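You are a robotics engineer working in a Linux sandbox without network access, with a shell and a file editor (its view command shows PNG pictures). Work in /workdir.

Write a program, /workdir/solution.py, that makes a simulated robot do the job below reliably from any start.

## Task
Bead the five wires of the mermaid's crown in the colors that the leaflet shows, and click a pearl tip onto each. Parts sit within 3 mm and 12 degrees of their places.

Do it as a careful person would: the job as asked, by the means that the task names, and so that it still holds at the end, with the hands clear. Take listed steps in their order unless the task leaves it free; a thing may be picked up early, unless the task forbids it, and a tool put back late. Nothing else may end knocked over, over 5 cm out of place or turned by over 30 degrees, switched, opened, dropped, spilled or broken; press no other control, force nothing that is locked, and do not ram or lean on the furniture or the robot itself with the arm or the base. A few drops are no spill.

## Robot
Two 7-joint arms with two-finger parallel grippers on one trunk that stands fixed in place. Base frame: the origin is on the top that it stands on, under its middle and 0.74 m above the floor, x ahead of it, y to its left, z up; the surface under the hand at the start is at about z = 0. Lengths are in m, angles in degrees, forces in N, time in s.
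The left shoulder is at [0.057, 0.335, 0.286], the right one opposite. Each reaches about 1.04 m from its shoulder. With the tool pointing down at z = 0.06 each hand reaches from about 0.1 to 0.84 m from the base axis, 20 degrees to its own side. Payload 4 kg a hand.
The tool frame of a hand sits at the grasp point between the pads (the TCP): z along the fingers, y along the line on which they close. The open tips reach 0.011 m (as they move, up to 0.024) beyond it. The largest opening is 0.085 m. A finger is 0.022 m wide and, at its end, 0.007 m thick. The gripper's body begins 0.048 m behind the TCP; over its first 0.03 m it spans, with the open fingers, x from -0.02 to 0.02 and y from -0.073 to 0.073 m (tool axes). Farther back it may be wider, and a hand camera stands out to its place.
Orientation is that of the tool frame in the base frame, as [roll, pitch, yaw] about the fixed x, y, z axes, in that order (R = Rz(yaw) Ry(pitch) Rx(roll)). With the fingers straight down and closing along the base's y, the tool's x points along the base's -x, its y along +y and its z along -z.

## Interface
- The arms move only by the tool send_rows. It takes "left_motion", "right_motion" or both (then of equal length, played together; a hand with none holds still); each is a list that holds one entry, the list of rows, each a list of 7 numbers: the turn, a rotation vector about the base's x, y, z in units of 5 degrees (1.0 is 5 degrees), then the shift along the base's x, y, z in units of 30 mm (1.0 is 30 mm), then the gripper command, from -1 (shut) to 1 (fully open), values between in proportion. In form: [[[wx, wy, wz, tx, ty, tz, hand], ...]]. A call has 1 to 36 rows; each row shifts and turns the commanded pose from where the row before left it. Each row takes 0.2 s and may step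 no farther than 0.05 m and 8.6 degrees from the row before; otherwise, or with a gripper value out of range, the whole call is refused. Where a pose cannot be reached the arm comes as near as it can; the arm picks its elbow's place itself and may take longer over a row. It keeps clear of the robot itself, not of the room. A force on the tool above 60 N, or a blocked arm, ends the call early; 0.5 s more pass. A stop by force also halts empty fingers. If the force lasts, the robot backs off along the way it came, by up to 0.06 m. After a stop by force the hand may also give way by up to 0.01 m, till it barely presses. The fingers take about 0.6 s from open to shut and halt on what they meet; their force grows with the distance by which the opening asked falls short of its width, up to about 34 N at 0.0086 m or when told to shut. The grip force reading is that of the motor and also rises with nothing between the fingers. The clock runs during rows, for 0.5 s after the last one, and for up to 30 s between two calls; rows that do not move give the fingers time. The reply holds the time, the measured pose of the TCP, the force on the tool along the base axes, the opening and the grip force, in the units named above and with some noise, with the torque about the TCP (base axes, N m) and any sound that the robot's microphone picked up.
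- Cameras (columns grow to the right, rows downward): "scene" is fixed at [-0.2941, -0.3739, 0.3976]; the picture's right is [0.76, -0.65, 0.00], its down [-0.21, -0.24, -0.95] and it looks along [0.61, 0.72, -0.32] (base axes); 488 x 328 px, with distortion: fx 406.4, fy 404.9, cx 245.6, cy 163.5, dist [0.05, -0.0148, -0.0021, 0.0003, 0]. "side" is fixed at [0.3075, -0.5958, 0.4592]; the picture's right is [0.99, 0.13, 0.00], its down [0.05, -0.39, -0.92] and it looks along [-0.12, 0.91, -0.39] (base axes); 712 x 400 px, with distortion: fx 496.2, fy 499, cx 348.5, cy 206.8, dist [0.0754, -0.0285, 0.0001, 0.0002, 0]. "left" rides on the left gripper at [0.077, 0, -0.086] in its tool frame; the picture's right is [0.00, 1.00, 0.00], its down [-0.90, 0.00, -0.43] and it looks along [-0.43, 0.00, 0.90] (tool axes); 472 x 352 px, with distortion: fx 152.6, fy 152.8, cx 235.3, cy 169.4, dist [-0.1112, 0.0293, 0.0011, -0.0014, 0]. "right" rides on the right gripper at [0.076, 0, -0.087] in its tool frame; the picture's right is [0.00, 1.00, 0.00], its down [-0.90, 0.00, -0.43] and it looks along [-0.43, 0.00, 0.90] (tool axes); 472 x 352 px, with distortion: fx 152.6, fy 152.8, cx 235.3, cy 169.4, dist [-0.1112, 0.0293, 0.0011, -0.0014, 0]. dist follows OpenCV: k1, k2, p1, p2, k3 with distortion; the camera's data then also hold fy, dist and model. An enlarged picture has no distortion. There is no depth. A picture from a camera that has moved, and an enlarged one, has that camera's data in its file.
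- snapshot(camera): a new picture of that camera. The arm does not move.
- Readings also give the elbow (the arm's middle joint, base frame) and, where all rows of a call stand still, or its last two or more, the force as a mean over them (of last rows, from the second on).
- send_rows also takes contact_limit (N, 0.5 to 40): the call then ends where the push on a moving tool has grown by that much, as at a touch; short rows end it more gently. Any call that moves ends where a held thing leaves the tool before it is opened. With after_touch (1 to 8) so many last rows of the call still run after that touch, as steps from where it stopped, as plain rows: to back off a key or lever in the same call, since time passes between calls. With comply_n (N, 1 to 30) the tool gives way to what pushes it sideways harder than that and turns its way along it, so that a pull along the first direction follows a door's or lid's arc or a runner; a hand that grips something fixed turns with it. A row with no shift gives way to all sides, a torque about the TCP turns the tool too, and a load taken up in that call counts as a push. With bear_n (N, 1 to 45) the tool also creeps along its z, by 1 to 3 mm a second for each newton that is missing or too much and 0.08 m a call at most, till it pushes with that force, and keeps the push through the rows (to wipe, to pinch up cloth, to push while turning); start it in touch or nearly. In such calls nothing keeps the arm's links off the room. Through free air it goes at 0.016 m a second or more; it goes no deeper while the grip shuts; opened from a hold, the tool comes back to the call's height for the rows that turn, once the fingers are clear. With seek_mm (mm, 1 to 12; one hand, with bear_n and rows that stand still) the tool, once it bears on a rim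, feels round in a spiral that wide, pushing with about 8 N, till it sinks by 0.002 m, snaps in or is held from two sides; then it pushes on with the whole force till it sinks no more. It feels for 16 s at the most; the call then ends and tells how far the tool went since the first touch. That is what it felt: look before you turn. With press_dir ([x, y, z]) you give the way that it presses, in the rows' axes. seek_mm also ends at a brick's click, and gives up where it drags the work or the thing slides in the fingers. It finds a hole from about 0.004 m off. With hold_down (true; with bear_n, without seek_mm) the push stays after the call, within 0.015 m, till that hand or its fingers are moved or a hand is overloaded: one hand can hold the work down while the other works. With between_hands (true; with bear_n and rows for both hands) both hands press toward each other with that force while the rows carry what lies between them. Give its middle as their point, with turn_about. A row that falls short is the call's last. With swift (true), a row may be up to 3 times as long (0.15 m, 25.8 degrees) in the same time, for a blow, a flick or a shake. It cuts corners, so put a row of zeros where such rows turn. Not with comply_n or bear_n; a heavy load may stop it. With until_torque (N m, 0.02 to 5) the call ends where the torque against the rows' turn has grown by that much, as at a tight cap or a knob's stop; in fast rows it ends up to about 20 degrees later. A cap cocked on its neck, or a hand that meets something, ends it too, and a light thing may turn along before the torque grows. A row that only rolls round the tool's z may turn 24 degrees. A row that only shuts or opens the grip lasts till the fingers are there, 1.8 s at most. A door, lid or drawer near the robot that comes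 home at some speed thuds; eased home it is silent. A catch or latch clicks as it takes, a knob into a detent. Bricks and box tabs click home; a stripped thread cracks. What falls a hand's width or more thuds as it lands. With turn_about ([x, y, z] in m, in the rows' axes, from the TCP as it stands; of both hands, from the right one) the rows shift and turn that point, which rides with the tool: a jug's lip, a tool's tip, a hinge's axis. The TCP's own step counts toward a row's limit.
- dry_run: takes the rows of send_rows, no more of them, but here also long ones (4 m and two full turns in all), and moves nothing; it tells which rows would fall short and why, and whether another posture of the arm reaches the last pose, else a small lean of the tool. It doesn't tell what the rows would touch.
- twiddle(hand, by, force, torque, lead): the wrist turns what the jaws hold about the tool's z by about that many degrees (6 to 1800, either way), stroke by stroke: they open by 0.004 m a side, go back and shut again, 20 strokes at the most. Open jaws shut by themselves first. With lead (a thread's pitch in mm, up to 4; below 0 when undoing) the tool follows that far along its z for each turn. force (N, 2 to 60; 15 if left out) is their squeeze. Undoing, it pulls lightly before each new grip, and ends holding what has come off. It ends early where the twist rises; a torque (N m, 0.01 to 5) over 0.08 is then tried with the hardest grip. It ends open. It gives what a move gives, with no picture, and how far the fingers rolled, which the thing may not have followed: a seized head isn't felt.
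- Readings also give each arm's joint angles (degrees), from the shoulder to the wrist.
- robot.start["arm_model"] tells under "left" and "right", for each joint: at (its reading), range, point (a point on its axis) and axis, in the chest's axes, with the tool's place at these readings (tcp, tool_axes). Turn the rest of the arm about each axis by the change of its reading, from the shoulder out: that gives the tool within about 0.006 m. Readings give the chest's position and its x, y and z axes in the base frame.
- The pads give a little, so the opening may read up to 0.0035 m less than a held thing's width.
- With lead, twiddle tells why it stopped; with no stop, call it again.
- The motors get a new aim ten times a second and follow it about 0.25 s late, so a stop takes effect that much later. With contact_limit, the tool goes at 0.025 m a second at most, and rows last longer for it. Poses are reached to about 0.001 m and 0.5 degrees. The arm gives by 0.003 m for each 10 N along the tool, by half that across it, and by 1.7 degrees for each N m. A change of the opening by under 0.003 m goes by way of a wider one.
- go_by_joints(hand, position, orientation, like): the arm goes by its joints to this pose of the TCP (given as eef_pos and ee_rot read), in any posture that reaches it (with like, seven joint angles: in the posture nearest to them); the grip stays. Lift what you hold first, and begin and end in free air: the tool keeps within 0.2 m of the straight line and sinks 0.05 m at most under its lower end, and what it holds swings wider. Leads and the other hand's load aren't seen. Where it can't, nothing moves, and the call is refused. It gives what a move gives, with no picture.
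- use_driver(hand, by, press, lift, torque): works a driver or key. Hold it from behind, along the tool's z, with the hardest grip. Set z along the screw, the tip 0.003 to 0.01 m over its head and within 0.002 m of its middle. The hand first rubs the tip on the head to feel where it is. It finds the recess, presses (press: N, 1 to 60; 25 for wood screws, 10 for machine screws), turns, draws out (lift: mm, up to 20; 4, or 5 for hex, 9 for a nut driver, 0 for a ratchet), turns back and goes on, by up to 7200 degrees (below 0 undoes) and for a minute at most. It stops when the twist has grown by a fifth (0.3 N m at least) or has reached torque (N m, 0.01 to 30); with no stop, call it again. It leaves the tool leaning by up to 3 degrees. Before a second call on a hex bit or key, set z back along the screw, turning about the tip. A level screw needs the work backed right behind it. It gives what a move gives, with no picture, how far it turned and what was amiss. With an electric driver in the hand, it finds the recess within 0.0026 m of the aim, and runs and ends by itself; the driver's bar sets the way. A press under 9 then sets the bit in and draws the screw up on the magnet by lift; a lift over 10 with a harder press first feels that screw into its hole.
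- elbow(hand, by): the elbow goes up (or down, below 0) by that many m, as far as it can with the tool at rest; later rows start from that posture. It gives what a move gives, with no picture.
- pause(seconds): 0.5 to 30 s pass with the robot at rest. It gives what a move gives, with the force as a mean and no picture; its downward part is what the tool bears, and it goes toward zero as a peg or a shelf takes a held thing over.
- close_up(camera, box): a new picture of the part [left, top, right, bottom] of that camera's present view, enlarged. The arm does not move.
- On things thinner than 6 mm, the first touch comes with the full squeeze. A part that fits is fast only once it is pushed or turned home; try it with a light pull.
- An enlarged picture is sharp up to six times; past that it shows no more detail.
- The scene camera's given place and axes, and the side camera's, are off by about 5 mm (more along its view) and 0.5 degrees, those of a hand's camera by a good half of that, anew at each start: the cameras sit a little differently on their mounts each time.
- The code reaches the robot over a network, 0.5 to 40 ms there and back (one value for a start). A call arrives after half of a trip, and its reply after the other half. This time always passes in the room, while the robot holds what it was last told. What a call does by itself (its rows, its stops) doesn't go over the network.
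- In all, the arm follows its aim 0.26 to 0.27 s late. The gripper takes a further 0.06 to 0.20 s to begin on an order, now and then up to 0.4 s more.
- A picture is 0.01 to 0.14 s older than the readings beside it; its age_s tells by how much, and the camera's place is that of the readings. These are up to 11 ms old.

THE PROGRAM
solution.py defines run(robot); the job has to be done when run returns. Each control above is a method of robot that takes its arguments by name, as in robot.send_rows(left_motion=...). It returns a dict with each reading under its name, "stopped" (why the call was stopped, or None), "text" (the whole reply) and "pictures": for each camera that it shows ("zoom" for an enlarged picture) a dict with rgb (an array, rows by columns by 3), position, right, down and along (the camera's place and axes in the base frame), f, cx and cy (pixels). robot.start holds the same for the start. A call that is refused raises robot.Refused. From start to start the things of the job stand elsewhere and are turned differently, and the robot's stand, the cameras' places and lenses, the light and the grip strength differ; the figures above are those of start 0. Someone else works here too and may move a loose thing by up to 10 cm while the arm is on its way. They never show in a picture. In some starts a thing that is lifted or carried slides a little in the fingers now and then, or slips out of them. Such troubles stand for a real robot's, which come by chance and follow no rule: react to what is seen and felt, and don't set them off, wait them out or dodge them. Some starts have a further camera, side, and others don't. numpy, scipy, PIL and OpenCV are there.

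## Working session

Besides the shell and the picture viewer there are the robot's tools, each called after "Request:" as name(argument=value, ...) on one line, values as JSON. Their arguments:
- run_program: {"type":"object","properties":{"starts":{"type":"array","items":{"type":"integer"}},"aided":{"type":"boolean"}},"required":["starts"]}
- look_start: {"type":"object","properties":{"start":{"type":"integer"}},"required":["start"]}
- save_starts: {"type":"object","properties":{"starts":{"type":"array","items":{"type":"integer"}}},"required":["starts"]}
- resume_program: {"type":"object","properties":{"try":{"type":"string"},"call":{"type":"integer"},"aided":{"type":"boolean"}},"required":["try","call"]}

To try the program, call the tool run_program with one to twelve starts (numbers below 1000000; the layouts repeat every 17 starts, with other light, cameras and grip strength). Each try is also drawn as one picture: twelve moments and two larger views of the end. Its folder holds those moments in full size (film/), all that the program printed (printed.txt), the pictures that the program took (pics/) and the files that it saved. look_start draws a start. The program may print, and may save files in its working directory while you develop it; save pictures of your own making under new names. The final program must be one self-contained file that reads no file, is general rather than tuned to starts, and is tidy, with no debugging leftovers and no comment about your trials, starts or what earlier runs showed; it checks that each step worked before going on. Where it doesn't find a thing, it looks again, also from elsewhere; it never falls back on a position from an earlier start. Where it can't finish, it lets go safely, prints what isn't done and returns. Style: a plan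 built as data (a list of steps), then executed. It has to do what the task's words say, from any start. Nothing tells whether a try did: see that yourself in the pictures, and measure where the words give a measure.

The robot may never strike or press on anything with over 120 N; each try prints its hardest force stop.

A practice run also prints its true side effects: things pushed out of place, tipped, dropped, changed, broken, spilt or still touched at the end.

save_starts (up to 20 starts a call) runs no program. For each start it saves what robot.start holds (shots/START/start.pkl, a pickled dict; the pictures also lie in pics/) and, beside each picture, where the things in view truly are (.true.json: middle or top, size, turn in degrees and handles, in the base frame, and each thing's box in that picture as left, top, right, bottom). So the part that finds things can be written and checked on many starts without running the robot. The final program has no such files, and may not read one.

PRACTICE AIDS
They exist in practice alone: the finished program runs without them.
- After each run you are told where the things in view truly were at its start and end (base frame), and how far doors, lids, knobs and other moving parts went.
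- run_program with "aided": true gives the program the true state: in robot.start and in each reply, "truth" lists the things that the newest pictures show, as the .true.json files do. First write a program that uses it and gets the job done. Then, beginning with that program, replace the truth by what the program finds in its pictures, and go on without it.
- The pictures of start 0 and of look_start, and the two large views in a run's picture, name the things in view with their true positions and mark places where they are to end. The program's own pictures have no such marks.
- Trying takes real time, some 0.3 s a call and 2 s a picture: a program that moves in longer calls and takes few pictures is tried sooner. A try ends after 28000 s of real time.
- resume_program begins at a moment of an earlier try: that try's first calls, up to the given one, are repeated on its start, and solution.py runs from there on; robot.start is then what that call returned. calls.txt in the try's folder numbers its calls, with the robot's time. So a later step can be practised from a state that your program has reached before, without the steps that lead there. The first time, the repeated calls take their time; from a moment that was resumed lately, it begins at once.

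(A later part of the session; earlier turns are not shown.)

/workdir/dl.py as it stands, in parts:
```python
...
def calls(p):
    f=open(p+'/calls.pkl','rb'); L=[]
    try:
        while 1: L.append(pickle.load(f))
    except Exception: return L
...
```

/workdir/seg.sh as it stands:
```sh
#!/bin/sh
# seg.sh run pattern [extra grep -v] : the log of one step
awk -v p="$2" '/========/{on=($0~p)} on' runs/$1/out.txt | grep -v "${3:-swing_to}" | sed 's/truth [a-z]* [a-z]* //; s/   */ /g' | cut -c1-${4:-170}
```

Request:
run_program(starts=[41,58,34,35,44,45,47,43,49,50], aided=true)

```text
start 41: the program ran to its end; ended at 976 s after 557 calls; force stops 0; side effects: none; picture: runs/018_start41/film.png
truly, at the start (base frame, m): purple bead middle [0.253, -0.358, 0.007], turned 146.0 degrees; teal bead middle [0.215, 0.053, 0.008], turned 149.0 degrees; yellow bead middle [0.188, 0.005, 0.005], turned 48.0 degrees; purple bead middle [0.148, -0.015, 0.007], turned 84.0 degrees; yellow bead middle [0.524, 0.214, 0.005], turned 128.0 degrees; teal bead middle [0.305, 0.035, 0.008], turned 162.0 degrees; yellow bead middle [0.178, -0.048, 0.005], turned -20.0 degrees; pink bead middle [0.137, -0.348, 0.006], turned 155.0 degrees; teal bead middle [0.13, -0.06, 0.008], turned -4.0 degrees; yellow bead middle [0.319, -0.299, 0.01], turned -164.0 degrees; purple bead middle [0.129, 0.16, 0.007], turned 179.0 degrees; purple bead middle [0.122, -0.14, 0.007], turned 95.0 degrees; pearl tip middle [0.102, 0.044, 0.009], turned 126.0 degrees; pearl tip middle [0.242, 0.017, 0.009], turned -30.0 degrees; pearl tip middle [0.362, 0.034, 0.007], turned 173.0 degrees; pearl tip middle [0.443, -0.326, 0.009], turned 143.0 degrees
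truly, at the end (base frame, m): purple bead middle [0.322, -0.018, 0.047], turned -160.0 degrees; teal bead middle [0.293, -0.031, 0.048], turned 134.0 degrees; yellow bead middle [0.276, -0.059, 0.045], turned 14.0 degrees; purple bead middle [0.282, -0.092, 0.073], turned 80.0 degrees; yellow bead middle [0.277, -0.059, 0.071], turned 33.0 degrees; teal bead middle [0.276, -0.059, 0.058], turned 35.0 degrees; yellow bead middle [0.282, -0.092, 0.061], turned -24.0 degrees; pink bead middle [0.276, -0.06, 0.082], turned 91.0 degrees; teal bead middle [0.282, -0.092, 0.048], turned -6.0 degrees; yellow bead middle [0.292, -0.031, 0.061], turned -150.0 degrees; purple bead middle [0.307, -0.115, 0.047], turned -139.0 degrees; purple bead middle [0.292, -0.031, 0.073], turned 95.0 degrees; pearl tip middle [0.292, -0.031, 0.089], turned 128.0 degrees; pearl tip middle [0.276, -0.06, 0.096], turned -43.0 degrees; pearl tip middle [0.306, -0.115, 0.063], turned -136.0 degrees; pearl tip middle [0.282, -0.093, 0.089], turned 173.0 degrees
The crown is finished.

start 58: the program ran to its end; ended at 1615 s after 292 calls; force stops 0; side effects: none; picture: runs/018_start58/film.png
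truly, at the start (base frame, m): purple bead middle [0.253, -0.358, 0.007], turned 146.0 degrees; teal bead middle [0.215, 0.053, 0.008], turned 149.0 degrees; yellow bead middle [0.188, 0.005, 0.005], turned 48.0 degrees; purple bead middle [0.148, -0.015, 0.007], turned 84.0 degrees; yellow bead middle [0.524, 0.214, 0.005], turned 128.0 degrees; teal bead middle [0.305, 0.035, 0.008], turned 162.0 degrees; yellow bead middle [0.178, -0.048, 0.005], turned -20.0 degrees; pink bead middle [0.137, -0.348, 0.006], turned 155.0 degrees; teal bead middle [0.13, -0.06, 0.008], turned -4.0 degrees; yellow bead middle [0.319, -0.299, 0.01], turned -164.0 degrees; purple bead middle [0.129, 0.16, 0.007], turned 179.0 degrees; purple bead middle [0.123, -0.14, 0.007], turned 95.0 degrees; pearl tip middle [0.102, 0.044, 0.009], turned 126.0 degrees; pearl tip middle [0.242, 0.017, 0.009], turned -29.0 degrees; pearl tip middle [0.362, 0.034, 0.007], turned 173.0 degrees; pearl tip middle [0.443, -0.326, 0.009], turned 143.0 degrees
truly, at the end (base frame, m): purple bead middle [0.253, -0.358, 0.007], turned 146.0 degrees; teal bead middle [0.29, -0.03, 0.048], turned 89.0 degrees; yellow bead middle [0.274, -0.06, 0.045], turned 17.0 degrees; purple bead middle [0.148, -0.015, 0.007], turned 84.0 degrees; yellow bead middle [0.524, 0.214, 0.005], turned 128.0 degrees; teal bead middle [0.173, 0.251, 0.008], turned 167.0 degrees; yellow bead middle [0.289, -0.03, 0.061], turned -21.0 degrees; pink bead middle [0.137, -0.348, 0.006], turned 155.0 degrees; teal bead middle [0.279, -0.092, 0.048], turned -3.0 degrees; yellow bead middle [0.319, -0.299, 0.01], turned -164.0 degrees; purple bead middle [0.304, -0.114, 0.047], turned -135.0 degrees; purple bead middle [0.32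, -0.017, 0.047], turned 65.0 degrees; pearl tip middle [0.102, 0.044, 0.009], turned 126.0 degrees; pearl tip middle [0.242, 0.017, 0.009], turned -29.0 degrees; pearl tip middle [0.362, 0.034, 0.007], turned 173.0 degrees; pearl tip middle [0.443, -0.326, 0.009], turned 143.0 degrees
ot.
Mishap in 'mount a purple bead on wire 2': there is no clear way to a free spot.
Mishap in 'mount a purple bead on wire 2': there is no clear way to a free spot.
Mishap in 'mount a purple bead on wire 2': there is no clear way to a free spot.
Mishap in 'mount a purple bead on wire 2': there is no clear way to a free spot.
Mishap in 'mount a purple bead on wire 2': there is no clear way to a free spot.
Mishap in 'mount a pearl tip on wire 1': there is no clear way to a free spot.
Mishap in 'mount a pearl tip on wire 1': there is no clear way to a free spot.
Mishap in 'mount a pearl tip on wire 1': there is no clear way to a free spot.
Mishap in 'mount a pearl tip on wire 1': there is no clear way to a free spot.
Mishap in 'mount a pearl tip on wire 1': there is no clear way to a free spot.
Mishap in 'mount a pearl tip on wire 1': there is no clear way to a free spot.
Mishap in 'mount a pearl tip on wire 1': there is no clear way to a free spot.
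Mishap in 'mount a pearl tip on wire 1': there is no clear way to a free spot.
Mishap in 'mount a pearl tip on wire 5': there is no clear way to a free spot.
Mishap in 'mount a pearl tip on wire 5': there is no clear way to a free spot.
Mishap in 'mount a pearl tip on wire 5': there is no clear way to a free spot.
Mishap in 'mount a pearl tip on wire 5': there is no clear way to a free spot.
Mishap in 'mount a pearl tip on wire 5': there is no clear way to a free spot.
Mishap in 'mount a pearl tip on wire 5': there is no clear way to a free spot.
Mishap in 'mount a pearl tip on wire 5': there is no clear way to a free spot.
Mishap in 'mount a pearl tip on wire 5': there is no clear way to a free spot.
Mishap in 'withdraw': there is no clear way to a free spot.
Mishap in 'withdraw': there is no clear way to a free spot.
Mishap in 'withdraw': there is no clear way to a free spot.
Mishap in 'withdraw': there is no clear way to a free spot.
Mishap in 'withdraw': there is no clear way to a free spot.
Mishap in 'withdraw': there is no clear way to a free spot.
Mishap in 'withdraw': there is no clear way to a free spot.
Mishap in 'withdraw': there is no clear way to a free spot.
Not done: mount a teal bead on wire 3; mount a yellow bead on wire 4; mount a purple bead on wire 2; mount a yellow bead on wire 3; mount a purple bead on wire 4; mount a pink bead on wire 3; mount a pearl tip on wire 1; mount a pearl tip on wire 2; mount a pearl tip on wire 3; mount a pearl tip on wire 4; mount a pearl tip on wire 5; withdraw.

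start 34: the program ran to its end; ended at 1239 s after 819 calls; force stops 0; side effects: none; picture: runs/018_start34/film.png
truly, at the start (base frame, m): purple bead middle [0.123, 0.171, 0.007], turned -155.0 degrees; teal bead middle [0.179, 0.345, 0.008], turned -61.0 degrees; yellow bead middle [0.385, 0.347, 0.01], turned -146.0 degrees; purple bead middle [0.223, -0.004, 0.012], turned -174.0 degrees; yellow bead middle [0.234, 0.24, 0.005], turned -87.0 degrees; teal bead middle [0.515, 0.497, 0.008], turned 123.0 degrees; yellow bead middle [0.3, 0.31, 0.005], turned 43.0 degrees; pink bead middle [0.192, -0.071, 0.006], turned 51.0 degrees; teal bead middle [0.398, -0.053, 0.013], turned 89.0 degrees; yellow bead middle [0.185, 0.129, 0.005], turned -8.0 degrees; purple bead middle [0.476, 0.448, 0.012], turned 124.0 degrees; purple bead middle [0.448, 0.43, 0.012], turned 74.0 degrees; pearl tip middle [0.482, 0.403, 0.009], turned -169.0 degrees; pearl tip middle [0.21, 0.173, 0.009], turned -125.0 degrees; pearl tip middle [0.355, 0.011, 0.014], turned 128.0 degrees; pearl tip middle [0.203, 0.071, 0.007], turned -74.0 degrees
truly, at the end (base frame, m): purple bead middle [0.316, 0.266, 0.047], turned -169.0 degrees; teal bead middle [0.286, 0.187, 0.048], turned 40.0 degrees; yellow bead middle [0.285, 0.187, 0.061], turned 173.0 degrees; purple bead middle [0.312, 0.168, 0.047], turned -113.0 degrees; yellow bead middle [0.287, 0.25, 0.061], turned -38.0 degrees; teal bead middle [0.275, 0.218, 0.058], turned 123.0 degrees; yellow bead middle [0.276, 0.218, 0.071], turned 58.0 degrees; pink bead middle [0.276, 0.218, 0.082], turned 41.0 degrees; teal bead middle [0.288, 0.25, 0.048], turned 116.0 degrees; yellow bead middle [0.275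, 0.218, 0.045], turned 7.0 degrees; purple bead middle [0.288, 0.25, 0.073], turned 129.0 degrees; purple bead middle [0.286, 0.187, 0.073], turned 17.0 degrees; pearl tip middle [0.287, 0.25, 0.089], turned -175.0 degrees; pearl tip middle [0.275, 0.219, 0.097], turned -102.0 degrees; pearl tip middle [0.316, 0.267, 0.063], turned -147.0 degrees; pearl tip middle [0.285, 0.187, 0.089], turned -86.0 degrees
Mishap in 'mount a teal bead on wire 3': the teal bead has slipped from the fingertips.
The crown is finished.

start 35: the program ran to its end; ended at 1037 s after 674 calls; force stops 0; side effects: none; picture: runs/018_start35/film.png
truly, at the start (base frame, m): purple bead middle [0.391, -0.032, 0.012], turned 116.0 degrees; teal bead middle [0.361, 0.5, 0.008], turned -7.0 degrees; yellow bead middle [0.284, -0.071, 0.005], turned -103.0 degrees; purple bead middle [0.178, -0.051, 0.007], turned -81.0 degrees; yellow bead middle [0.196, 0.341, 0.005], turned 178.0 degrees; teal bead middle [0.479, 0.529, 0.008], turned -144.0 degrees; yellow bead middle [0.373, 0.324, 0.008], turned 154.0 degrees; pink bead middle [0.262, 0.012, 0.011], turned -56.0 degrees; teal bead middle [0.164, 0.198, 0.008], turned 175.0 degrees; yellow bead middle [0.116, 0.17, 0.005], turned -34.0 degrees; purple bead middle [0.427, 0.399, 0.012], turned -28.0 degrees; purple bead middle [0.21, 0.286, 0.007], turned -142.0 degrees; pearl tip middle [0.344, 0.571, 0.009], turned -17.0 degrees; pearl tip middle [0.403, 0.497, 0.009], turned -49.0 degrees; pearl tip middle [0.286, 0.329, 0.009], turned -55.0 degrees; pearl tip middle [0.143, 0.121, 0.009], turned -165.0 degrees
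truly, at the end (base frame, m): purple bead middle [0.313, 0.264, 0.073], turned -7.0 degrees; teal bead middle [0.286, 0.246, 0.058], turned 22.0 degrees; yellow bead middle [0.285, 0.246, 0.045], turned -128.0 degrees; purple bead middle [0.347, 0.262, 0.047], turned -108.0 degrees; yellow bead middle [0.274, 0.215, 0.061], turned 162.0 degrees; teal bead middle [0.274, 0.216, 0.048], turned 106.0 degrees; yellow bead middle [0.286, 0.246, 0.071], turned 67.0 degrees; pink bead middle [0.285, 0.246, 0.082], turned -171.0 degrees; teal bead middle [0.313, 0.265, 0.048], turned 122.0 degrees; yellow bead middle [0.313, 0.265, 0.061], turned -108.0 degrees; purple bead middle [0.274, 0.216, 0.073], turned -153.0 degrees; purple bead middle [0.286, 0.184, 0.047], turned -153.0 degrees; pearl tip middle [0.285, 0.184, 0.063], turned -92.0 degrees; pearl tip middle [0.274, 0.215, 0.089], turned -17.0 degrees; pearl tip middle [0.313, 0.265, 0.089], turned -60.0 degrees; pearl tip middle [0.285, 0.247, 0.097], turned -164.0 degrees
Mishap in 'survey table': the right hand's camera does not see the crown.
The crown is finished.

start 44: the program ran to its end; ended at 796 s after 504 calls; force stops 0; side effects: none; picture: runs/018_start44/film.png
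truly, at the start (base frame, m): purple bead middle [0.378, -0.026, 0.012], turned -107.0 degrees; teal bead middle [0.357, 0.425, 0.013], turned -36.0 degrees; yellow bead middle [0.187, 0.171, 0.005], turned -172.0 degrees; purple bead middle [0.116, -0.075, 0.007], turned 85.0 degrees; yellow bead middle [0.444, 0.547, 0.005], turned 9.0 degrees; teal bead middle [0.446, 0.445, 0.013], turned -82.0 degrees; yellow bead middle [0.299, 0.012, 0.01], turned -173.0 degrees; pink bead middle [0.211, 0.322, 0.006], turned 78.0 degrees; teal bead middle [0.405, 0.335, 0.013], turned 32.0 degrees; yellow bead middle [0.19, -0.065, 0.005], turned -58.0 degrees; purple bead middle [0.198, 0.394, 0.007], turned 30.0 degrees; purple bead middle [0.516, 0.52, 0.007], turned -131.0 degrees; pearl tip middle [0.342, 0.518, 0.009], turned 63.0 degrees; pearl tip middle [0.242, 0.291, 0.009], turned -85.0 degrees; pearl tip middle [0.387, 0.389, 0.014], turned -53.0 degrees; pearl tip middle [0.395, -0.097, 0.009], turned 143.0 degrees
truly, at the end (base frame, m): purple bead middle [0.282, 0.19, 0.073], turned -90.0 degrees; teal bead middle [0.282, 0.19, 0.048], turned -96.0 degrees; yellow bead middle [0.294, 0.252, 0.061], turned -173.0 degrees; purple bead middle [0.325, 0.265, 0.047], turned 35.0 degrees; yellow bead middle [0.282, 0.191, 0.061], turned -66.0 degrees; teal bead middle [0.277, 0.223, 0.058], turned -68.0 degrees; yellow bead middle [0.277, 0.223, 0.071], turned -173.0 degrees; pink bead middle [0.277, 0.223, 0.082], turned 75.0 degrees; teal bead middle [0.294, 0.252, 0.048], turned 14.0 degrees; yellow bead middle [0.277, 0.223, 0.045], turned -59.0 degrees; purple bead middle [0.306, 0.168, 0.047], turned -61.0 degrees; purple bead middle [0.294, 0.252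, 0.073], turned -148.0 degrees; pearl tip middle [0.282, 0.191, 0.089], turned -38.0 degrees; pearl tip middle [0.293, 0.252, 0.089], turned -100.0 degrees; pearl tip middle [0.324, 0.265, 0.063], turned -51.0 degrees; pearl tip middle [0.277, 0.223, 0.096], turned 160.0 degrees
Mishap in 'mount a purple bead on wire 5': the fingers did not close on the purple bead.
The crown is finished.

start 45: the program ran to its end; ended at 2197 s after 1532 calls; force stops 0; side effects: none; picture: runs/018_start45/film.png
truly, at the start (base frame, m): purple bead middle [0.288, 0.05, 0.012], turned 135.0 degrees; teal bead middle [0.426, 0.564, 0.008], turned 149.0 degrees; yellow bead middle [0.07, 0.076, 0.005], turned 46.0 degrees; purple bead middle [0.179, -0.069, 0.007], turned -94.0 degrees; yellow bead middle [0.301, 0.573, 0.005], turned -76.0 degrees; teal bead middle [0.29, 0.378, 0.013], turned -61.0 degrees; yellow bead middle [0.127, 0.156, 0.005], turned -13.0 degrees; pink bead middle [0.219, 0.165, 0.006], turned 117.0 degrees; teal bead middle [0.48, -0.085, 0.008], turned -75.0 degrees; yellow bead middle [0.215, 0.264, 0.005], turned -77.0 degrees; purple bead middle [0.201, 0.468, 0.007], turned -89.0 degrees; purple bead middle [0.242, 0.293, 0.007], turned -120.0 degrees; pearl tip middle [0.192, 0.295, 0.009], turned 43.0 degrees; pearl tip middle [0.388, 0.423, 0.014], turned -108.0 degrees; pearl tip middle [0.44, 0.403, 0.014], turned -43.0 degrees; pearl tip middle [0.361, 0.038, 0.014], turned -32.0 degrees
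truly, at the end (base frame, m): purple bead middle [0.254, 0.2, 0.046], turned 173.0 degrees; teal bead middle [0.238, 0.261, 0.036], turned -142.0 degrees; yellow bead middle [0.243, 0.258, 0.025], turned 43.0 degrees; purple bead middle [0.295, 0.289, 0.041], turned -121.0 degrees; yellow bead middle [0.233, 0.264, 0.048], turned -24.0 degrees; teal bead middle [0.238, 0.227, 0.034], turned -68.0 degrees; yellow bead middle [0.26, 0.286, 0.042], turned -28.0 degrees; pink bead middle [0.229, 0.267, 0.058], turned -128.0 degrees; teal bead middle [0.264, 0.283, 0.031], turned -134.0 degrees; yellow bead middle [0.233, 0.23, 0.046], turned -91.0 degrees; purple bead middle [0.228, 0.232, 0.056], turned -92.0 degrees; purple bead middle [0.256, 0.29, 0.053], turned -139.0 degrees; pearl tip middle [0.42, 0.2, 0.009], turned 133.0 degrees; pearl tip middle [0.249, 0.293, 0.067], turned -142.0 degrees; pearl tip middle [0.401, 0.14, 0.009], turned -134.0 degrees; pearl tip middle [0.289, 0.293, 0.055], turned -44.0 degrees
Mishap in 'mount a yellow bead on wire 3': the yellow bead has slipped from the fingertips.
Mishap in 'mount a pearl tip on wire 3': the crown does not show clearly.
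Mishap in 'mount a pearl tip on wire 3': the crown does not show clearly.
Mishap in 'mount a pearl tip on wire 3': the crown does not show clearly.
Mishap in 'mount a pearl tip on wire 3': the crown does not show clearly.
Mishap in 'mount a pearl tip on wire 3': the pearl tip is not where it was.
Mishap in 'mount a pearl tip on wire 3': the pearl tip is not where it was.
Mishap in 'mount a pearl tip on wire 3': the crown does not show clearly.
Mishap in 'mount a pearl tip on wire 3': the crown does not show clearly.
Mishap in 'mount a pearl tip on wire 4': the crown does not show clearly.
Mishap in 'mount a pearl tip on wire 4': the crown does not show clearly.
Mishap in 'mount a pearl tip on wire 4': the crown does not show clearly.
Mishap in 'mount a pearl tip on wire 4': the crown does not show clearly.
Mishap in 'mount a pearl tip on wire 4': the crown does not show clearly.
Mishap in 'mount a pearl tip on wire 4': the crown does not show clearly.
Mishap in 'mount a pearl tip on wire 4': the crown does not show clearly.
Mishap in 'mount a pearl tip on wire 4': the crown does not show clearly.
Mishap in 'mount a pearl tip on wire 5': the crown does not show clearly.
Mishap in 'mount a pearl tip on wire 5': the crown does not show clearly.
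Mishap in 'mount a pearl tip on wire 5': the crown does not show clearly.
Mishap in 'mount a pearl tip on wire 5': the crown does not show clearly.
Mishap in 'mount a pearl tip on wire 5': the crown does not show clearly.
Mishap in 'mount a pearl tip on wire 5': the crown does not show clearly.
Mishap in 'mount a pearl tip on wire 5': the crown does not show clearly.
Mishap in 'mount a pearl tip on wire 5': the crown does not show clearly.
Not done: mount a pearl tip on wire 3; mount a pearl tip on wire 4; mount a pearl tip on wire 5.

start 47: the program ran to its end; ended at 1164 s after 703 calls; force stops 0; side effects: none; picture: runs/018_start47/film.png
truly, at the start (base frame, m): purple bead middle [0.167, -0.375, 0.007], turned 73.0 degrees; teal bead middle [0.315, 0.256, 0.008], turned 44.0 degrees; yellow bead middle [0.174, -0.296, 0.005], turned 150.0 degrees; purple bead middle [0.358, -0.296, 0.007], turned -89.0 degrees; yellow bead middle [0.514, 0.211, 0.005], turned -132.0 degrees; teal bead middle [0.204, 0.031, 0.008], turned -2.0 degrees; yellow bead middle [0.176, 0.061, 0.005], turned -81.0 degrees; pink bead middle [0.239, 0.057, 0.006], turned 100.0 degrees; teal bead middle [0.304, -0.273, 0.013], turned 169.0 degrees; yellow bead middle [0.316, -0.35, 0.005], turned -42.0 degrees; purple bead middle [0.176, -0.001, 0.007], turned -176.0 degrees; purple bead middle [0.194, 0.271, 0.007], turned -26.0 degrees; pearl tip middle [0.545, 0.197, 0.009], turned 127.0 degrees; pearl tip middle [0.141, -0.016, 0.009], turned -145.0 degrees; pearl tip middle [0.332, 0.082, 0.014], turned 95.0 degrees; pearl tip middle [0.462, -0.358, 0.009], turned 134.0 degrees
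truly, at the end (base frame, m): purple bead middle [0.322, -0.019, 0.047], turned 99.0 degrees; teal bead middle [0.281, -0.093, 0.048], turned 0.0 degrees; yellow bead middle [0.275, -0.059, 0.071], turned 148.0 degrees; purple bead middle [0.292, -0.031, 0.073], turned -62.0 degrees; yellow bead middle [0.291, -0.031, 0.061], turned 148.0 degrees; teal bead middle [0.291, -0.031, 0.048], turned -66.0 degrees; yellow bead middle [0.276, -0.059, 0.045], turned -112.0 degrees; pink bead middle [0.275, -0.059, 0.082], turned 97.0 degrees; teal bead middle [0.275, -0.059, 0.058], turned 149.0 degrees; yellow bead middle [0.281, -0.093, 0.061], turned 11.0 degrees; purple bead middle [0.28, -0.093, 0.073], turned -147.0 degrees; purple bead middle [0.304, -0.115, 0.047], turned -34.0 degrees; pearl tip middle [0.28, -0.092, 0.089], turned 67.0 degrees; pearl tip middle [0.275, -0.06, 0.097], turned -146.0 degrees; pearl tip middle [0.304, -0.116, 0.063], turned 85.0 degrees; pearl tip middle [0.292, -0.031, 0.089], turned 130.0 degrees
Mishap in 'mount a yellow bead on wire 2': the fingers did not close on the yellow bead.
Mishap in 'mount a yellow bead on wire 4': the yellow bead has slipped from the fingertips.
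Mishap in 'mount a yellow bead on wire 3': the yellow bead is not where it was.
Mishap in 'mount a pearl tip on wire 4': the pearl tip has slipped from the fingertips.
The crown is finished.

start 43: the program ran to its end; ended at 979 s after 617 calls; force stops 0; side effects: none; picture: runs/018_start43/film.png
truly, at the start (base frame, m): purple bead middle [0.373, -0.05, 0.012], turned 178.0 degrees; teal bead middle [0.163, 0.23, 0.008], turned -161.0 degrees; yellow bead middle [0.222, 0.275, 0.005], turned 28.0 degrees; purple bead middle [0.138, -0.073, 0.007], turned -29.0 degrees; yellow bead middle [0.221, 0.49, 0.005], turned 95.0 degrees; teal bead middle [0.152, 0.173, 0.008], turned 42.0 degrees; yellow bead middle [0.272, -0.048, 0.008], turned -61.0 degrees; pink bead middle [0.419, -0.029, 0.007], turned -102.0 degrees; teal bead middle [0.262, 0.126, 0.008], turned -176.0 degrees; yellow bead middle [0.204, 0.016, 0.008], turned 11.0 degrees; purple bead middle [0.55, 0.494, 0.007], turned 90.0 degrees; purple bead middle [0.378, 0.303, 0.007], turned -63.0 degrees; pearl tip middle [0.269, 0.554, 0.009], turned 172.0 degrees; pearl tip middle [0.146, 0.496, 0.009], turned 147.0 degrees; pearl tip middle [0.113, 0.402, 0.009], turned 145.0 degrees; pearl tip middle [0.112, 0.113, 0.009], turned -128.0 degrees
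truly, at the end (base frame, m): purple bead middle [0.294, 0.255, 0.073], turned 169.0 degrees; yellow bead middle [0.275, 0.227, 0.045], turned 70.0 degrees; purple bead middle [0.324, 0.266, 0.047], turned -94.0 degrees; yellow bead middle [0.294, 0.255, 0.061], turned 75.0 degrees; teal bead middle [0.279, 0.193, 0.048], turned 42.0 degrees; yellow bead middle [0.279, 0.194, 0.061], turned -48.0 degrees; pink bead middle [0.275, 0.227, 0.082], turned 121.0 degrees; teal bead middle [0.294, 0.255, 0.048], turned -105.0 degrees; yellow bead middle [0.275, 0.227, 0.071], turned 76.0 degrees; purple bead middle [0.279, 0.193, 0.073], turned 25.0 degrees; purple bead middle [0.302, 0.17, 0.047], turned -19.0 degrees; pearl tip middle [0.279, 0.194, 0.089], turned 146.0 degrees; pearl tip middle [0.302, 0.169, 0.063], turned -97.0 degrees; pearl tip middle [0.276, 0.227, 0.097], turned 149.0 degrees
Mishap in 'mount a purple bead on wire 1': the purple bead does not keep still in the fingers.
The crown is finished.

start 49: the program ran to its end; ended at 811 s after 521 calls; force stops 0; side effects: none; picture: runs/018_start49/film.png
truly, at the start (base frame, m): purple bead middle [0.471, -0.105, 0.007], turned 110.0 degrees; teal bead middle [0.5, 0.501, 0.008], turned -145.0 degrees; yellow bead middle [0.205, 0.268, 0.005], turned 157.0 degrees; purple bead middle [0.161, 0.104, 0.007], turned 40.0 degrees; yellow bead middle [0.233, 0.548, 0.005], turned -38.0 degrees; teal bead middle [0.171, 0.236, 0.008], turned 98.0 degrees; yellow bead middle [0.423, -0.058, 0.005], turned 118.0 degrees; pink bead middle [0.289, 0.283, 0.006], turned 146.0 degrees; teal bead middle [0.315, -0.03, 0.013], turned 122.0 degrees; yellow bead middle [0.066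, -0.065, 0.005], turned -163.0 degrees; purple bead middle [0.239, 0.385, 0.007], turned 85.0 degrees; purple bead middle [0.198, 0.476, 0.007], turned -171.0 degrees; pearl tip middle [0.315, 0.541, 0.009], turned -58.0 degrees; pearl tip middle [0.229, 0.327, 0.009], turned 124.0 degrees; pearl tip middle [0.302, 0.373, 0.014], turned -116.0 degrees; pearl tip middle [0.125, 0.18, 0.009], turned -45.0 degrees
truly, at the end (base frame, m): purple bead middle [0.304, 0.168, 0.047], turned 130.0 degrees; teal bead middle [0.277, 0.224, 0.058], turned -130.0 degrees; yellow bead middle [0.281, 0.192, 0.061], turned 173.0 degrees; purple bead middle [0.324, 0.265, 0.047], turned 22.0 degrees; yellow bead middle [0.277, 0.224, 0.071], turned -38.0 degrees; teal bead middle [0.281, 0.192, 0.048], turned 156.0 degrees; yellow bead middle [0.294, 0.252, 0.061], turned 117.0 degrees; pink bead middle [0.276, 0.224, 0.082], turned 99.0 degrees; teal bead middle [0.294, 0.252, 0.048], turned 118.0 degrees; yellow bead middle [0.276, 0.224, 0.045], turned 165.0 degrees; purple bead middle [0.294, 0.253, 0.073], turned 80.0 degrees; purple bead middle [0.281, 0.192, 0.073], turned 142.0 degrees; pearl tip middle [0.281, 0.192, 0.089], turned -157.0 degrees; pearl tip middle [0.294, 0.253, 0.089], turned 125.0 degrees; pearl tip middle [0.325, 0.265, 0.063], turned -134.0 degrees; pearl tip middle [0.277, 0.225, 0.097], turned -48.0 degrees
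The crown is finished.

start 50: the program ran to its end; ended at 1194 s after 788 calls; force stops 0; side effects: none; picture: runs/018_start50/film.png
truly, at the start (base frame, m): purple bead middle [0.282, -0.073, 0.007], turned -150.0 degrees; teal bead middle [0.313, 0.348, 0.008], turned -146.0 degrees; yellow bead middle [0.224, 0.222, 0.005], turned 130.0 degrees; purple bead middle [0.146, 0.085, 0.007], turned -125.0 degrees; yellow bead middle [0.39, 0.492, 0.01], turned -87.0 degrees; teal bead middle [0.35, 0.513, 0.013], turned 108.0 degrees; yellow bead middle [0.171, 0.241, 0.005], turned -55.0 degrees; pink bead middle [0.126, 0.28, 0.006], turned -140.0 degrees; teal bead middle [0.161, -0.054, 0.008], turned 122.0 degrees; yellow bead middle [0.397, -0.011, 0.01], turned -57.0 degrees; purple bead middle [0.193, 0.176, 0.007], turned 62.0 degrees; purple bead middle [0.41, 0.414, 0.012], turned -83.0 degrees; pearl tip middle [0.217, 0.447, 0.007], turned -88.0 degrees; pearl tip middle [0.487, 0.427, 0.009], turned 154.0 degrees; pearl tip middle [0.228, 0.33, 0.009], turned 28.0 degrees; pearl tip middle [0.323, -0.092, 0.009], turned -76.0 degrees
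truly, at the end (base frame, m): purple bead middle [0.324, 0.268, 0.047], turned -158.0 degrees; teal bead middle [0.279, 0.195, 0.048], turned -127.0 degrees; yellow bead middle [0.293, 0.255, 0.061], turned 142.0 degrees; purple bead middle [0.303, 0.171, 0.047], turned -92.0 degrees; yellow bead middle [0.275, 0.228, 0.071], turned -94.0 degrees; teal bead middle [0.276, 0.228, 0.058], turned 131.0 degrees; yellow bead middle [0.279, 0.195, 0.061], turned -1.0 degrees; pink bead middle [0.275, 0.227, 0.082], turned -116.0 degrees; teal bead middle [0.293, 0.255, 0.048], turned 97.0 degrees; yellow bead middle [0.276, 0.228, 0.045], turned -49.0 degrees; purple bead middle [0.293, 0.255, 0.073], turned 59.0 degrees; purple bead middle [0.28, 0.195, 0.073], turned -136.0 degrees; pearl tip middle [0.279, 0.195, 0.089], turned -137.0 degrees; pearl tip middle [0.293, 0.256, 0.088], turned 163.0 degrees; pearl tip middle [0.324, 0.268, 0.063], turned 27.0 degrees; pearl tip middle [0.303, 0.171, 0.063], turned -62.0 degrees
The crown is finished.
```

```bash
cd /workdir; ./seg.sh 018_start45 'pearl tip wire [01]$' 'swing_to\|travel [lr]\|measure_part\|set_width' 150 | tail -32; ./seg.sh 018_start45 'pearl tip wire 2$' 'swing_to\|travel [lr]\|set_width' 150 | head -14
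```

```text
[512 757s] measure_held pearl tip at [ 2.9 -0. 16.9] ax [-0.13 -0. -0.99] s0.69 change [-0.3 -0. -0.9] err [ 0. -0.3 1. ]
[514 760s] take_first put down the pearl tip: cost 0.22 (0.291 0.255 0.106 y330 p-7) w21 wire=True
[515 760s] measure_held pearl tip at [ 2.9 -0. 16.9] ax [-0.12 -0.01 -0.99] s0.69 change [0. 0. 0.] err [-0.4 -0. 1.7]
[516 760s] track_crown ok [326.8 217.1] az 170.7 shown 0.64 rel 0.63 moved [ 0.7 -0.4] -0.0
[518 764s] feel_towards lim 5 touch True off [-0.3 0.2 7. ] F[0.0, -0.3, 0.4] 
[519 766s] put_on False probe 0.0
[520 766s] measure_held pearl tip at [ 2.9 0. 16.9] ax [-0.12 -0.01 -0.99] s0.69 change [-0. 0. 0.] err [-0.1 -0.4 1.4]
[521 766s] track_crown ok [326.8 216.9] az 171.4 shown 0.64 rel 0.61 moved [ 0. -0.2] 0.7
[523 771s] feel_towards lim 5 touch True off [-0.2 -0.2 6.2] F[-0.5, 0.1, -0.4] 
[524 772s] put_on False probe 0.0
[525 772s] measure_held pearl tip at [ 2.9 -0. 16.9] ax [-0.13 -0. -0.99] s0.69 change [-0. -0. 0.] err [ 0. -0.3 0.9]
[526 772s] track_crown ok [326.1 216.7] az 171.1 shown 0.66 rel 0.65 moved [-0.7 -0.2] -0.3
[528 778s] feel_towards lim 5 touch True off [ 0.1 -0.3 6.4] F[0.7, -0.4, -0.9] 
[529 779s] put_on False probe -1.3000000000000003
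[530 779s] measure_held pearl tip at [ 2.9 0. 16.9] ax [-0.13 -0.01 -0.99] s0.69 change [-0. 0. 0.] err [-0.5 -0.2 1.6]
[531 779s] track_crown ok [326. 217.3] az 171.4 shown 0.65 rel 0.67 moved [-0.1 0.6] 0.3
[533 784s] feel_towards lim 5 touch True off [-0.5 0.3 6.7] F[0.0, 0.4, -1.2] 
[534 786s] put_on False probe 1.3000000000000003
[534 786s] put_aside 
[536 788s] take_first a free spot: cost 2.73 (0.420 0.260 0.026 y330 p-8) w24 wire=False
[538 792s] feel_towards lim 3 touch False off [0.2 0. 0.1] F[-0.4, 0.6, 0.2] 
[539 794s] feel_towards lim 3 touch True off [0.1 0.1 3.2] F[0.1, -0.4, 0.6] 
[550 806s] take_first the pearl tip: cost 0.46 (0.419 0.260 0.027 y330 p-8) w24 wire=False
[551 810s] feel_towards lim 4 touch False off [ 0. -0.1 0.2] F[0.2, 0.7, 0.2] 
[554 813s] measure_held pearl tip at [ 2.4 -0. 17.6] ax [-0.15 -0. -0.99] s0.70 change [-0.4 -0. -1. ] err [-0.7 0.8 1.4]
[556 816s] take_first put down the pearl tip: cost 0.23 (0.291 0.254 0.107 y330 p-8) w21 wire=True
[557 816s] measure_held pearl tip at [ 2.4 -0. 17.6] ax [-0.15 -0.01 -0.99] s0.69 change [0. 0. 0.] err [-0.5 0.5 0.9]
[558 816s] track_crown ok [326.5 217. ] az 171.3 shown 0.63 rel 0.65 moved [ 0.5 -0.4] -0.1
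[560 821s] feel_towards lim 5 touch True off [ 0.6 -0.7 3.8] F[1.1, -0.4, -0.5] 
[561] heard: snap
[561 824s] feel_towards lim 14 touch True off [-0. -0.5 9.6] F[-0.5, 0.5, -0.4] SNAP
[563 827s] put_on True probe 0.0
[563 827s] mount ======== pearl tip wire 2
[569 834s] measure_part 2 views pearl tip at [439.9 403. 14.7] ax [0. 0. 1.] s0.86 tilt 0 moved [ 0.3 -0.2 6.7] err [-0.1 0. 0.7]
[571 837s] take_first the pearl tip: cost 0.64 (0.440 0.403 0.033 y30 p-8) w24 wire=False
[572 840s] feel_towards lim 4 touch False off [ 0.2 -0. -0.1] F[0.5, 0.3, -0.4] 
[575 844s] measure_held pearl tip at [ 2.1 0. 16.9] ax [-0.12 0.04 -0.99] s0.51 change [-0.4 0. -1. ] err [-0.5 0.3 0.7]
[577 848s] take_first put down the pearl tip: cost 0.41 (0.276 0.224 0.114 y15 p-7) w21 wire=True
[578 848s] measure_held pearl tip at [ 2. 0. 16.9] ax [-0.14 0.06 -0.99] s0.72 change [-0. 0. -0.] err [-0.4 -0.1 1.4]
[579 848s] track_crown ok [327.2 216.7] az 171.9 shown 0.70 rel 0.68 moved [ 0.6 -0.2] 0.5
[581 852s] feel_towards lim 5 touch True off [-0.1 -0.3 6.6] F[0.5, -1.1, -0.6] 
[582 854s] put_on False probe 0.0
[583 854s] measure_held pearl tip at [ 2. 0. 16.9] ax [-0.15 0.07 -0.99] s0.73 change [ 0. -0. 0.] err [-0.7 0.3 1. ]
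[584 854s] track_crown ok [326.3 216.9] az 171.9 shown 0.71 rel 0.67 moved [-0.9 0.2] 0.1
[586 859s] feel_towards lim 5 touch True off [-0.2 -0.6 7.2] F[0.4, 0.3, -0.6] 
[587 861s] put_on False probe 0.0
```

```bash
cd /workdir && ./seg.sh 018_start58 'teal bead wire 2$' 'swing_to\|set_width' 170 | head -22
```

```text
[223 331s] mount ======== teal bead wire 2
[225 333s] travel r (0.301 0.014 0.088 y75 p0) elbow 5 q[55, 31, 0, 109, 0, 38, 20]
[228 336s] travel r (0.322 0.050 0.087 y45 p-30) elbow 16 q[55, 56, 6, 66, -8, 88, -2]
[229 336s] measure_part 2 views teal bead at [305.8 35.4 7.4] ax [-0.13 -0.99 -0. ] s0.63 tilt 90 moved [ 0.5 0. -0.6] err [ 0.8 0.4 -0.6]
[233 364s] travel r (0.420 -0.330 0.660 y0 p45) elbow 5 q[0, -15, 0, 69, 0, 81, 0]
[233 364s] travel NO ROUTE (0.308 0.049 0.052 y-98 p60) from l (0.411 0.260 0.659 y-12 p45) elbow 60 q[36, -16, 12, 69, 11, 82, -8]
[233 364s] travel NO ROUTE (0.307 0.043 0.053 y-98 p55) from l (0.411 0.260 0.659 y-12 p45) elbow 60 q[36, -16, 12, 69, 11, 82, -8]
[235 366s] travel l (0.412 0.255 0.660 y-12 p45) elbow 55 q[36, -16, 11, 69, 11, 82, -8]
[237 371s] travel r (0.307 0.047 0.056 y82 p-30) elbow 62 q[53, 57, -18, 72, 22, 82, 4]
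[237 371s] take_first the teal bead: cost 4.48 (0.307 0.047 0.027 y82 p-30) w26 wire=False
[238 374s] feel_towards lim 4 touch False off [-0.2 0.1 0.5] F[0.5, 0.4, 0.5] 
[241 377s] measure_held teal bead at [ 0.2 -0. 23.1] ax [-0.85 0. 0.52] s0.51 change [-0.3 -0. -1. ] err [-0.2 0.7 1. ]
[244] STOP stopped (right hand): the held thing left the tool; the commanded pose is now the measured one
[244 386s] recover 
[244] REFUSED send_rows row 1 steps farther than a row can; nothing moved
[244 386s] !! recover Refused('row 1 steps farther than a row can; nothing moved')
[244 386s] mount ======== teal bead wire 2
[244 386s] put_aside 
[244 386s] travel NO ROUTE (0.220 0.200 0.052 y90 p58) from r (0.205 0.251 0.063 y59 p28) elbow 68 q[68, 42, -7, 106, -23, 1, 6]
[244 386s] travel NO ROUTE (0.180 0.240 0.052 y90 p58) from r (0.205 0.251 0.063 y59 p28) elbow 68 q[68, 42, -7, 106, -23, 1, 6]
[244 386s] travel NO ROUTE (0.270 0.223 0.052 y60 p58) from r (0.205 0.251 0.063 y59 p28) elbow 68 q[68, 42, -7, 106, -23, 1, 6]
[244 386s] travel NO ROUTE (0.230 0.263 0.052 y60 p58) from r (0.205 0.251 0.063 y59 p28) elbow 68 q[68, 42, -7, 106, -23, 1, 6]
```

```bash
cd /workdir && ./seg.sh 018_start45 'pearl tip wire 2$' 'swing_to\|travel [lr]\|set_width' 150 | sed -n '15,36p'; echo; grep -h -B1 -A0 "heard: snap" runs/018*/out.txt | grep "lim 5" | sed 's/.*touch //; s/ F\[.*//' | awk '{print $NF}' | tr -d ']' | sort -n | tr '\n' ' '; echo; grep -h -B1 "put_on False" runs/018*/out.txt | grep "lim 5" | sed 's/ F\[.*//' | awk '{print $NF}' | tr -d ']' | sort -n | tr '\n' ' '; echo; grep -h "lim 14\|lim 24" runs/018*/out.txt | sed 's/.*lim //; s/touch //; s/F\[.*\]//; s/off \[.* \([-0-9.]*\) *\]/\1/' | sort | tr '\n' ';' | sed 's/True //g; s/  */ /g; s/SNAP/S/g'
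```

```text
[588 861s] measure_held pearl tip at [ 2. 0. 16.9] ax [-0.15 0.07 -0.99] s0.74 change [-0. 0. -0.] err [-0.6 -0. 1.2]
[589 861s] track_crown ok [326. 217.2] az 171.6 shown 0.67 rel 0.62 moved [-0.3 0.2] -0.4
[591 865s] feel_towards lim 5 touch True off [0.5 0.5 6.4] F[0.1, -0.3, -1.8] 
[592 867s] put_on False probe -1.3000000000000003
[593 867s] measure_held pearl tip at [ 2. 0. 16.9] ax [-0.15 0.07 -0.99] s0.73 change [-0. -0. 0.] err [-0.1 -0. 0.7]
[594 867s] track_crown ok [325.1 217.1] az 171.7 shown 0.71 rel 0.64 moved [-0.8 -0. ] 0.2
[596 872s] feel_towards lim 5 touch True off [ 0.9 -0.4 8.1] F[-0.3, -0.5, 1.4] 
[597 873s] put_on False probe 1.3000000000000003
[597 873s] put_aside 
[599 876s] take_first a free spot: cost 3.13 (0.360 0.120 0.026 y0 p-8) w24 wire=False
[601 880s] feel_towards lim 3 touch False off [-0. -0.1 -0.1] F[0.4, -0.4, -0.2] 
[602 882s] feel_towards lim 3 touch True off [-0.7 0.1 2.8] F[0.6, -0.4, 1.1] 
[611 891s] measure_part 2 views pearl tip at [358.7 120.8 8.9] ax [0. 0. 1.] s0.70 tilt 0 moved [-0.6 0.6 -1.8] err [-0.3 -0.2 -0.1]
[613 894s] take_first the pearl tip: cost 0.45 (0.359 0.121 0.027 y330 p-8) w24 wire=False
[614 898s] feel_towards lim 4 touch False off [0.2 0. 0.1] F[1.2, 0.3, -0.1] 
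[617 901s] measure_held pearl tip at [ 1.9 -0. 17.9] ax [-0.13 0.01 -0.99] s0.58 change [-0.3 -0. -0.6] err [-0.5 0.5 0.2]
[619 904s] take_first put down the pearl tip: cost 0.22 (0.275 0.224 0.115 y330 p-7) w21 wire=True
[620 904s] measure_held pearl tip at [ 1.9 -0. 17.9] ax [-0.15 0.01 -0.99] s0.66 change [-0. 0. -0.] err [-0.1 -0.2 0.6]
[621 904s] track_crown ok [326.1 216.9] az 171.3 shown 0.61 rel 0.68 moved [ 1. -0.2] -0.4
[623 909s] feel_towards lim 5 touch True off [-0.3 0.2 6.1] F[0.0, -0.1, -1.0] 
[624 910s] put_on False probe 0.0
[625 910s] measure_held pearl tip at [ 2. -0.1 17.6] ax [-0.15 0.03 -0.99] s0.66 change [ 0.1 -0.1 -0.3] err [-0.6 -0. 1.4]

     3.4 3.8 4.3 4.8 4.8 5.1 5.2 5.2 5.3 5.3 5.3 5.3 5.4 5.4 5.4 5.5 5.5 5.5 5.5 5.5 5.6 5.6 5.6 5.7 5.7 5.7 5.7 5.7 5.7 5.8 5.8 5.8 5.8 5.9 5.9 5.9 5.9 
         6.1 6.1 6.1 6.1 6.1 6.1 6.1 6.1 6.2 6.2 6.2 6.2 6.2 6.2 6.2 6.2 6.2 6.3 6.3 6.3 6.3 6.3 6.3 6.3 6.3 6.3 6.3 6.3 6.3 6.4 6.4 6.4 6.4 6.4 6.4 6.4 6.5 6.5 6.5 6.5 6.5 6.5 6.5 6.5 6.5 6.5 6.6 6.6 6.6 6.6 6.6 6.6 6.6 6.7 6.7 6.7 6.7 6.7 6.7 6.7 6.7 6.7 6.8 6.8 6.8 6.8 6.8 6.9 6.9 6.9 7.1 7.1 7.1 7.2 7.3 7.3 7.3 7.3 7.4 7.4 7.4 7.4 7.4 7.5 7.6 7.6 7.6 7.6 7.6 7.7 7.8 7.9 8.1 8.2 8.3 8.5 8.5 
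14 False S;14 False 11.3 S;14 S;14 S;14 S;14 10.1 S;14 10.5 S;14 10.7 S;14 10.8 S;14 10.8 S;14 10.8 S;14 10.9 S;14 10.9 S;14 11.1 S;14 11.2 S;14 11.2 S;14 11.2 S;14 11.2 S;14 11.4 S;14 11.4 S;14 11.4 S;14 11.5 S;14 11.6 S;14 11.6 S;14 11.6 S;14 11.6 S;14 11.6 S;14 11.7 S;14 11.7 S;14 11.8 S;14 11.8 S;14 11.8 S;14 11.9 S;14 12.1 S;14 12.1 S;14 12.3 S;14 12.3 S;14 12.4 S;14 12.4 S;14 9.2 S;14 9.5 S;14 9.6 S;
```

```bash
cd /workdir && ./seg.sh 018_start45 'pearl tip wire 2$' 'swing_to\|travel [lr]\|set_width\|measure_held' 150 | sed -n '28,44p'; python - <<'E'
from dl import *
C=calls('runs/018_start45')
for i in range(623,650):
    n,k,r=C[i]
    if n=='send_rows' and 'contact_limit' in k: print(r['text'][:420]); break
for i in range(622,650):
    n,k,r=C[i]
    T=r.get('truth') or []; T=T if isinstance(T,list) else T['things']
    if n=='close_up': print(i,[(t['name'][:2],t['centre'][2],t['tilt']) for t in T if t['name'][:2] in('pi','pe')])
    else: print(i,n,k.get('contact_limit'),r.get('left_eef_pos'),r.get('left_wrist_force'))
E
```

```text
[624 910s] put_on False probe 0.0
[626 910s] track_crown UNCLEAR [326.3 218.4] az 174.1 shown 0.62 rel 0.25 moved [0.2 1.5] 2.7
[629 914s] track_crown ok [327.9 216.2] az 169.4 shown 0.76 rel 0.66 moved [ 1.8 -0.7] -1.9
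[631 917s] take_first put down the pearl tip: cost 0.22 (0.278 0.225 0.115 y15 p-9) w21 wire=True
[634 921s] feel_towards lim 5 touch True off [-0.3 0.7 6.5] F[-2.5, 0.3, 1.1] 
[635 923s] put_on False probe 0.0
[637 923s] track_crown ok [327.5 216.6] az 169.2 shown 0.72 rel 0.62 moved [-0.5 0.4] -0.2
[639 928s] feel_towards lim 5 touch True off [ 0.6 -0.2 6.6] F[-0.8, 0.2, -0.8] 
[640 929s] put_on False probe -1.3000000000000003
[642 929s] track_crown UNCLEAR [328.3 214.5] az -172.9 shown 0.78 rel 0.22 moved [ 0.8 -2. ] 17.9
[645 934s] track_crown UNCLEAR [326.1 215.8] az 156.8 shown 0.86 rel 0.20 moved [-1.4 -0.7] -12.4
[648 937s] track_crown UNCLEAR [325.7 216.5] az 168.2 shown 0.72 rel 0.25 moved [-1.7 -0.1] -1.1
[651 940s] track_crown UNCLEAR [325.8 218.1] az 178.5 shown 0.76 rel 0.21 moved [-1.6 1.6] 9.2
[651 940s] !! bring Mishap('the crown does not show clearly')
[651 940s] recover 
[651 940s] put_aside 
[653 944s] take_first a free spot: cost 2.79 (0.260 0.140 0.027 y270 p-8) w24 wire=False
time_s: 908.7
left_eef_pos: [0.2759, 0.2243, 0.1213]
left_ee_rot: [-179.8, 8.2, -29.8]
left_wrist_force: [0.0, -0.1, -1.0]
left_ft_torque: [0.01, 0.0, 0.0]
left_opening: 0.0138
left_grasp_force: 33.3
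left_joint angles: [17.0, 16.1, -11.6, 131.1, 5.4, 41.4, -2.8]
left_elbow: [0.173, 0.3025, 0.69]
right_eef_pos: [0.4207, -0.3303, 0.6599]
right_ee_rot: [179.6, -44.9, 0.0]
right_wrist_force: [0.3, -0.2, -0.2]
right_ft_to
622 send_rows None [0.2754, 0.2245, 0.1284] [0.3, 0.2, -0.5]
623 send_rows 5 [0.2759, 0.2243, 0.1213] [0.0, -0.1, -1.0]
624 send_rows None [0.2758, 0.2248, 0.1411] [-0.3, 0.2, -0.5]
625 [('pi', 0.101, 2), ('pe', 0.009, 0), ('pe', 0.107, 3), ('pe', 0.122, 0), ('pe', 0.08, 3)]
626 [('pi', 0.101, 2), ('pe', 0.009, 0), ('pe', 0.107, 3), ('pe', 0.122, 0), ('pe', 0.08, 3)]
627 dry_run None None None
628 send_rows None [0.2802, 0.2258, 0.1804] [-0.7, 0.8, 0.2]
629 [('pi', 0.082, 0), ('pe', 0.009, 0), ('pe', 0.089, 0), ('pe', 0.162, 7), ('pe', 0.063, 0)]
630 dry_run None None None
631 send_rows None [0.279, 0.2251, 0.1414] [0.2, 0.8, -1.2]
632 [('pi', 0.082, 0), ('pe', 0.009, 0), ('pe', 0.089, 0), ('pe', 0.123, 1), ('pe', 0.063, 0)]
633 send_rows None [0.2786, 0.2251, 0.1282] [-0.6, 0.6, -0.4]
634 send_rows 5 [0.278, 0.226, 0.1215] [-2.5, 0.3, 1.1]
635 send_rows None [0.2783, 0.2257, 0.1419] [0.2, 0.1, 1.0]
636 [('pi', 0.082, 0), ('pe', 0.009, 0), ('pe', 0.089, 0), ('pe', 0.123, 0), ('pe', 0.063, 0)]
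637 [('pi', 0.082, 0), ('pe', 0.009, 0), ('pe', 0.089, 0), ('pe', 0.123, 0), ('pe', 0.063, 0)]
638 send_rows None [0.2768, 0.2258, 0.1296] [-0.3, 0.0, -0.1]
639 send_rows 5 [0.2773, 0.2254, 0.1216] [-0.8, 0.2, -0.8]
640 send_rows None [0.2778, 0.2251, 0.141] [0.8, -0.4, -1.0]
641 [('pi', 0.102, 3), ('pe', 0.009, 0), ('pe', 0.108, 3), ('pe', 0.122, 0), ('pe', 0.08, 3)]
642 [('pi', 0.102, 3), ('pe', 0.009, 0), ('pe', 0.108, 3), ('pe', 0.122, 0), ('pe', 0.08, 3)]
643 dry_run None None None
644 send_rows None [0.2677, 0.2406, 0.1802] [-0.2, -0.1, 0.4]
645 [('pi', 0.058, 26), ('pe', 0.009, 0), ('pe', 0.067, 26), ('pe', 0.162, 8), ('pe', 0.055, 26)]
646 dry_run None None None
647 send_rows None [0.3, 0.2112, 0.1765] [0.3, 0.4, 0.2]
648 [('pi', 0.058, 26), ('pe', 0.009, 0), ('pe', 0.067, 26), ('pe', 0.159, 22), ('pe', 0.055, 26)]
649 dry_run None None None
```

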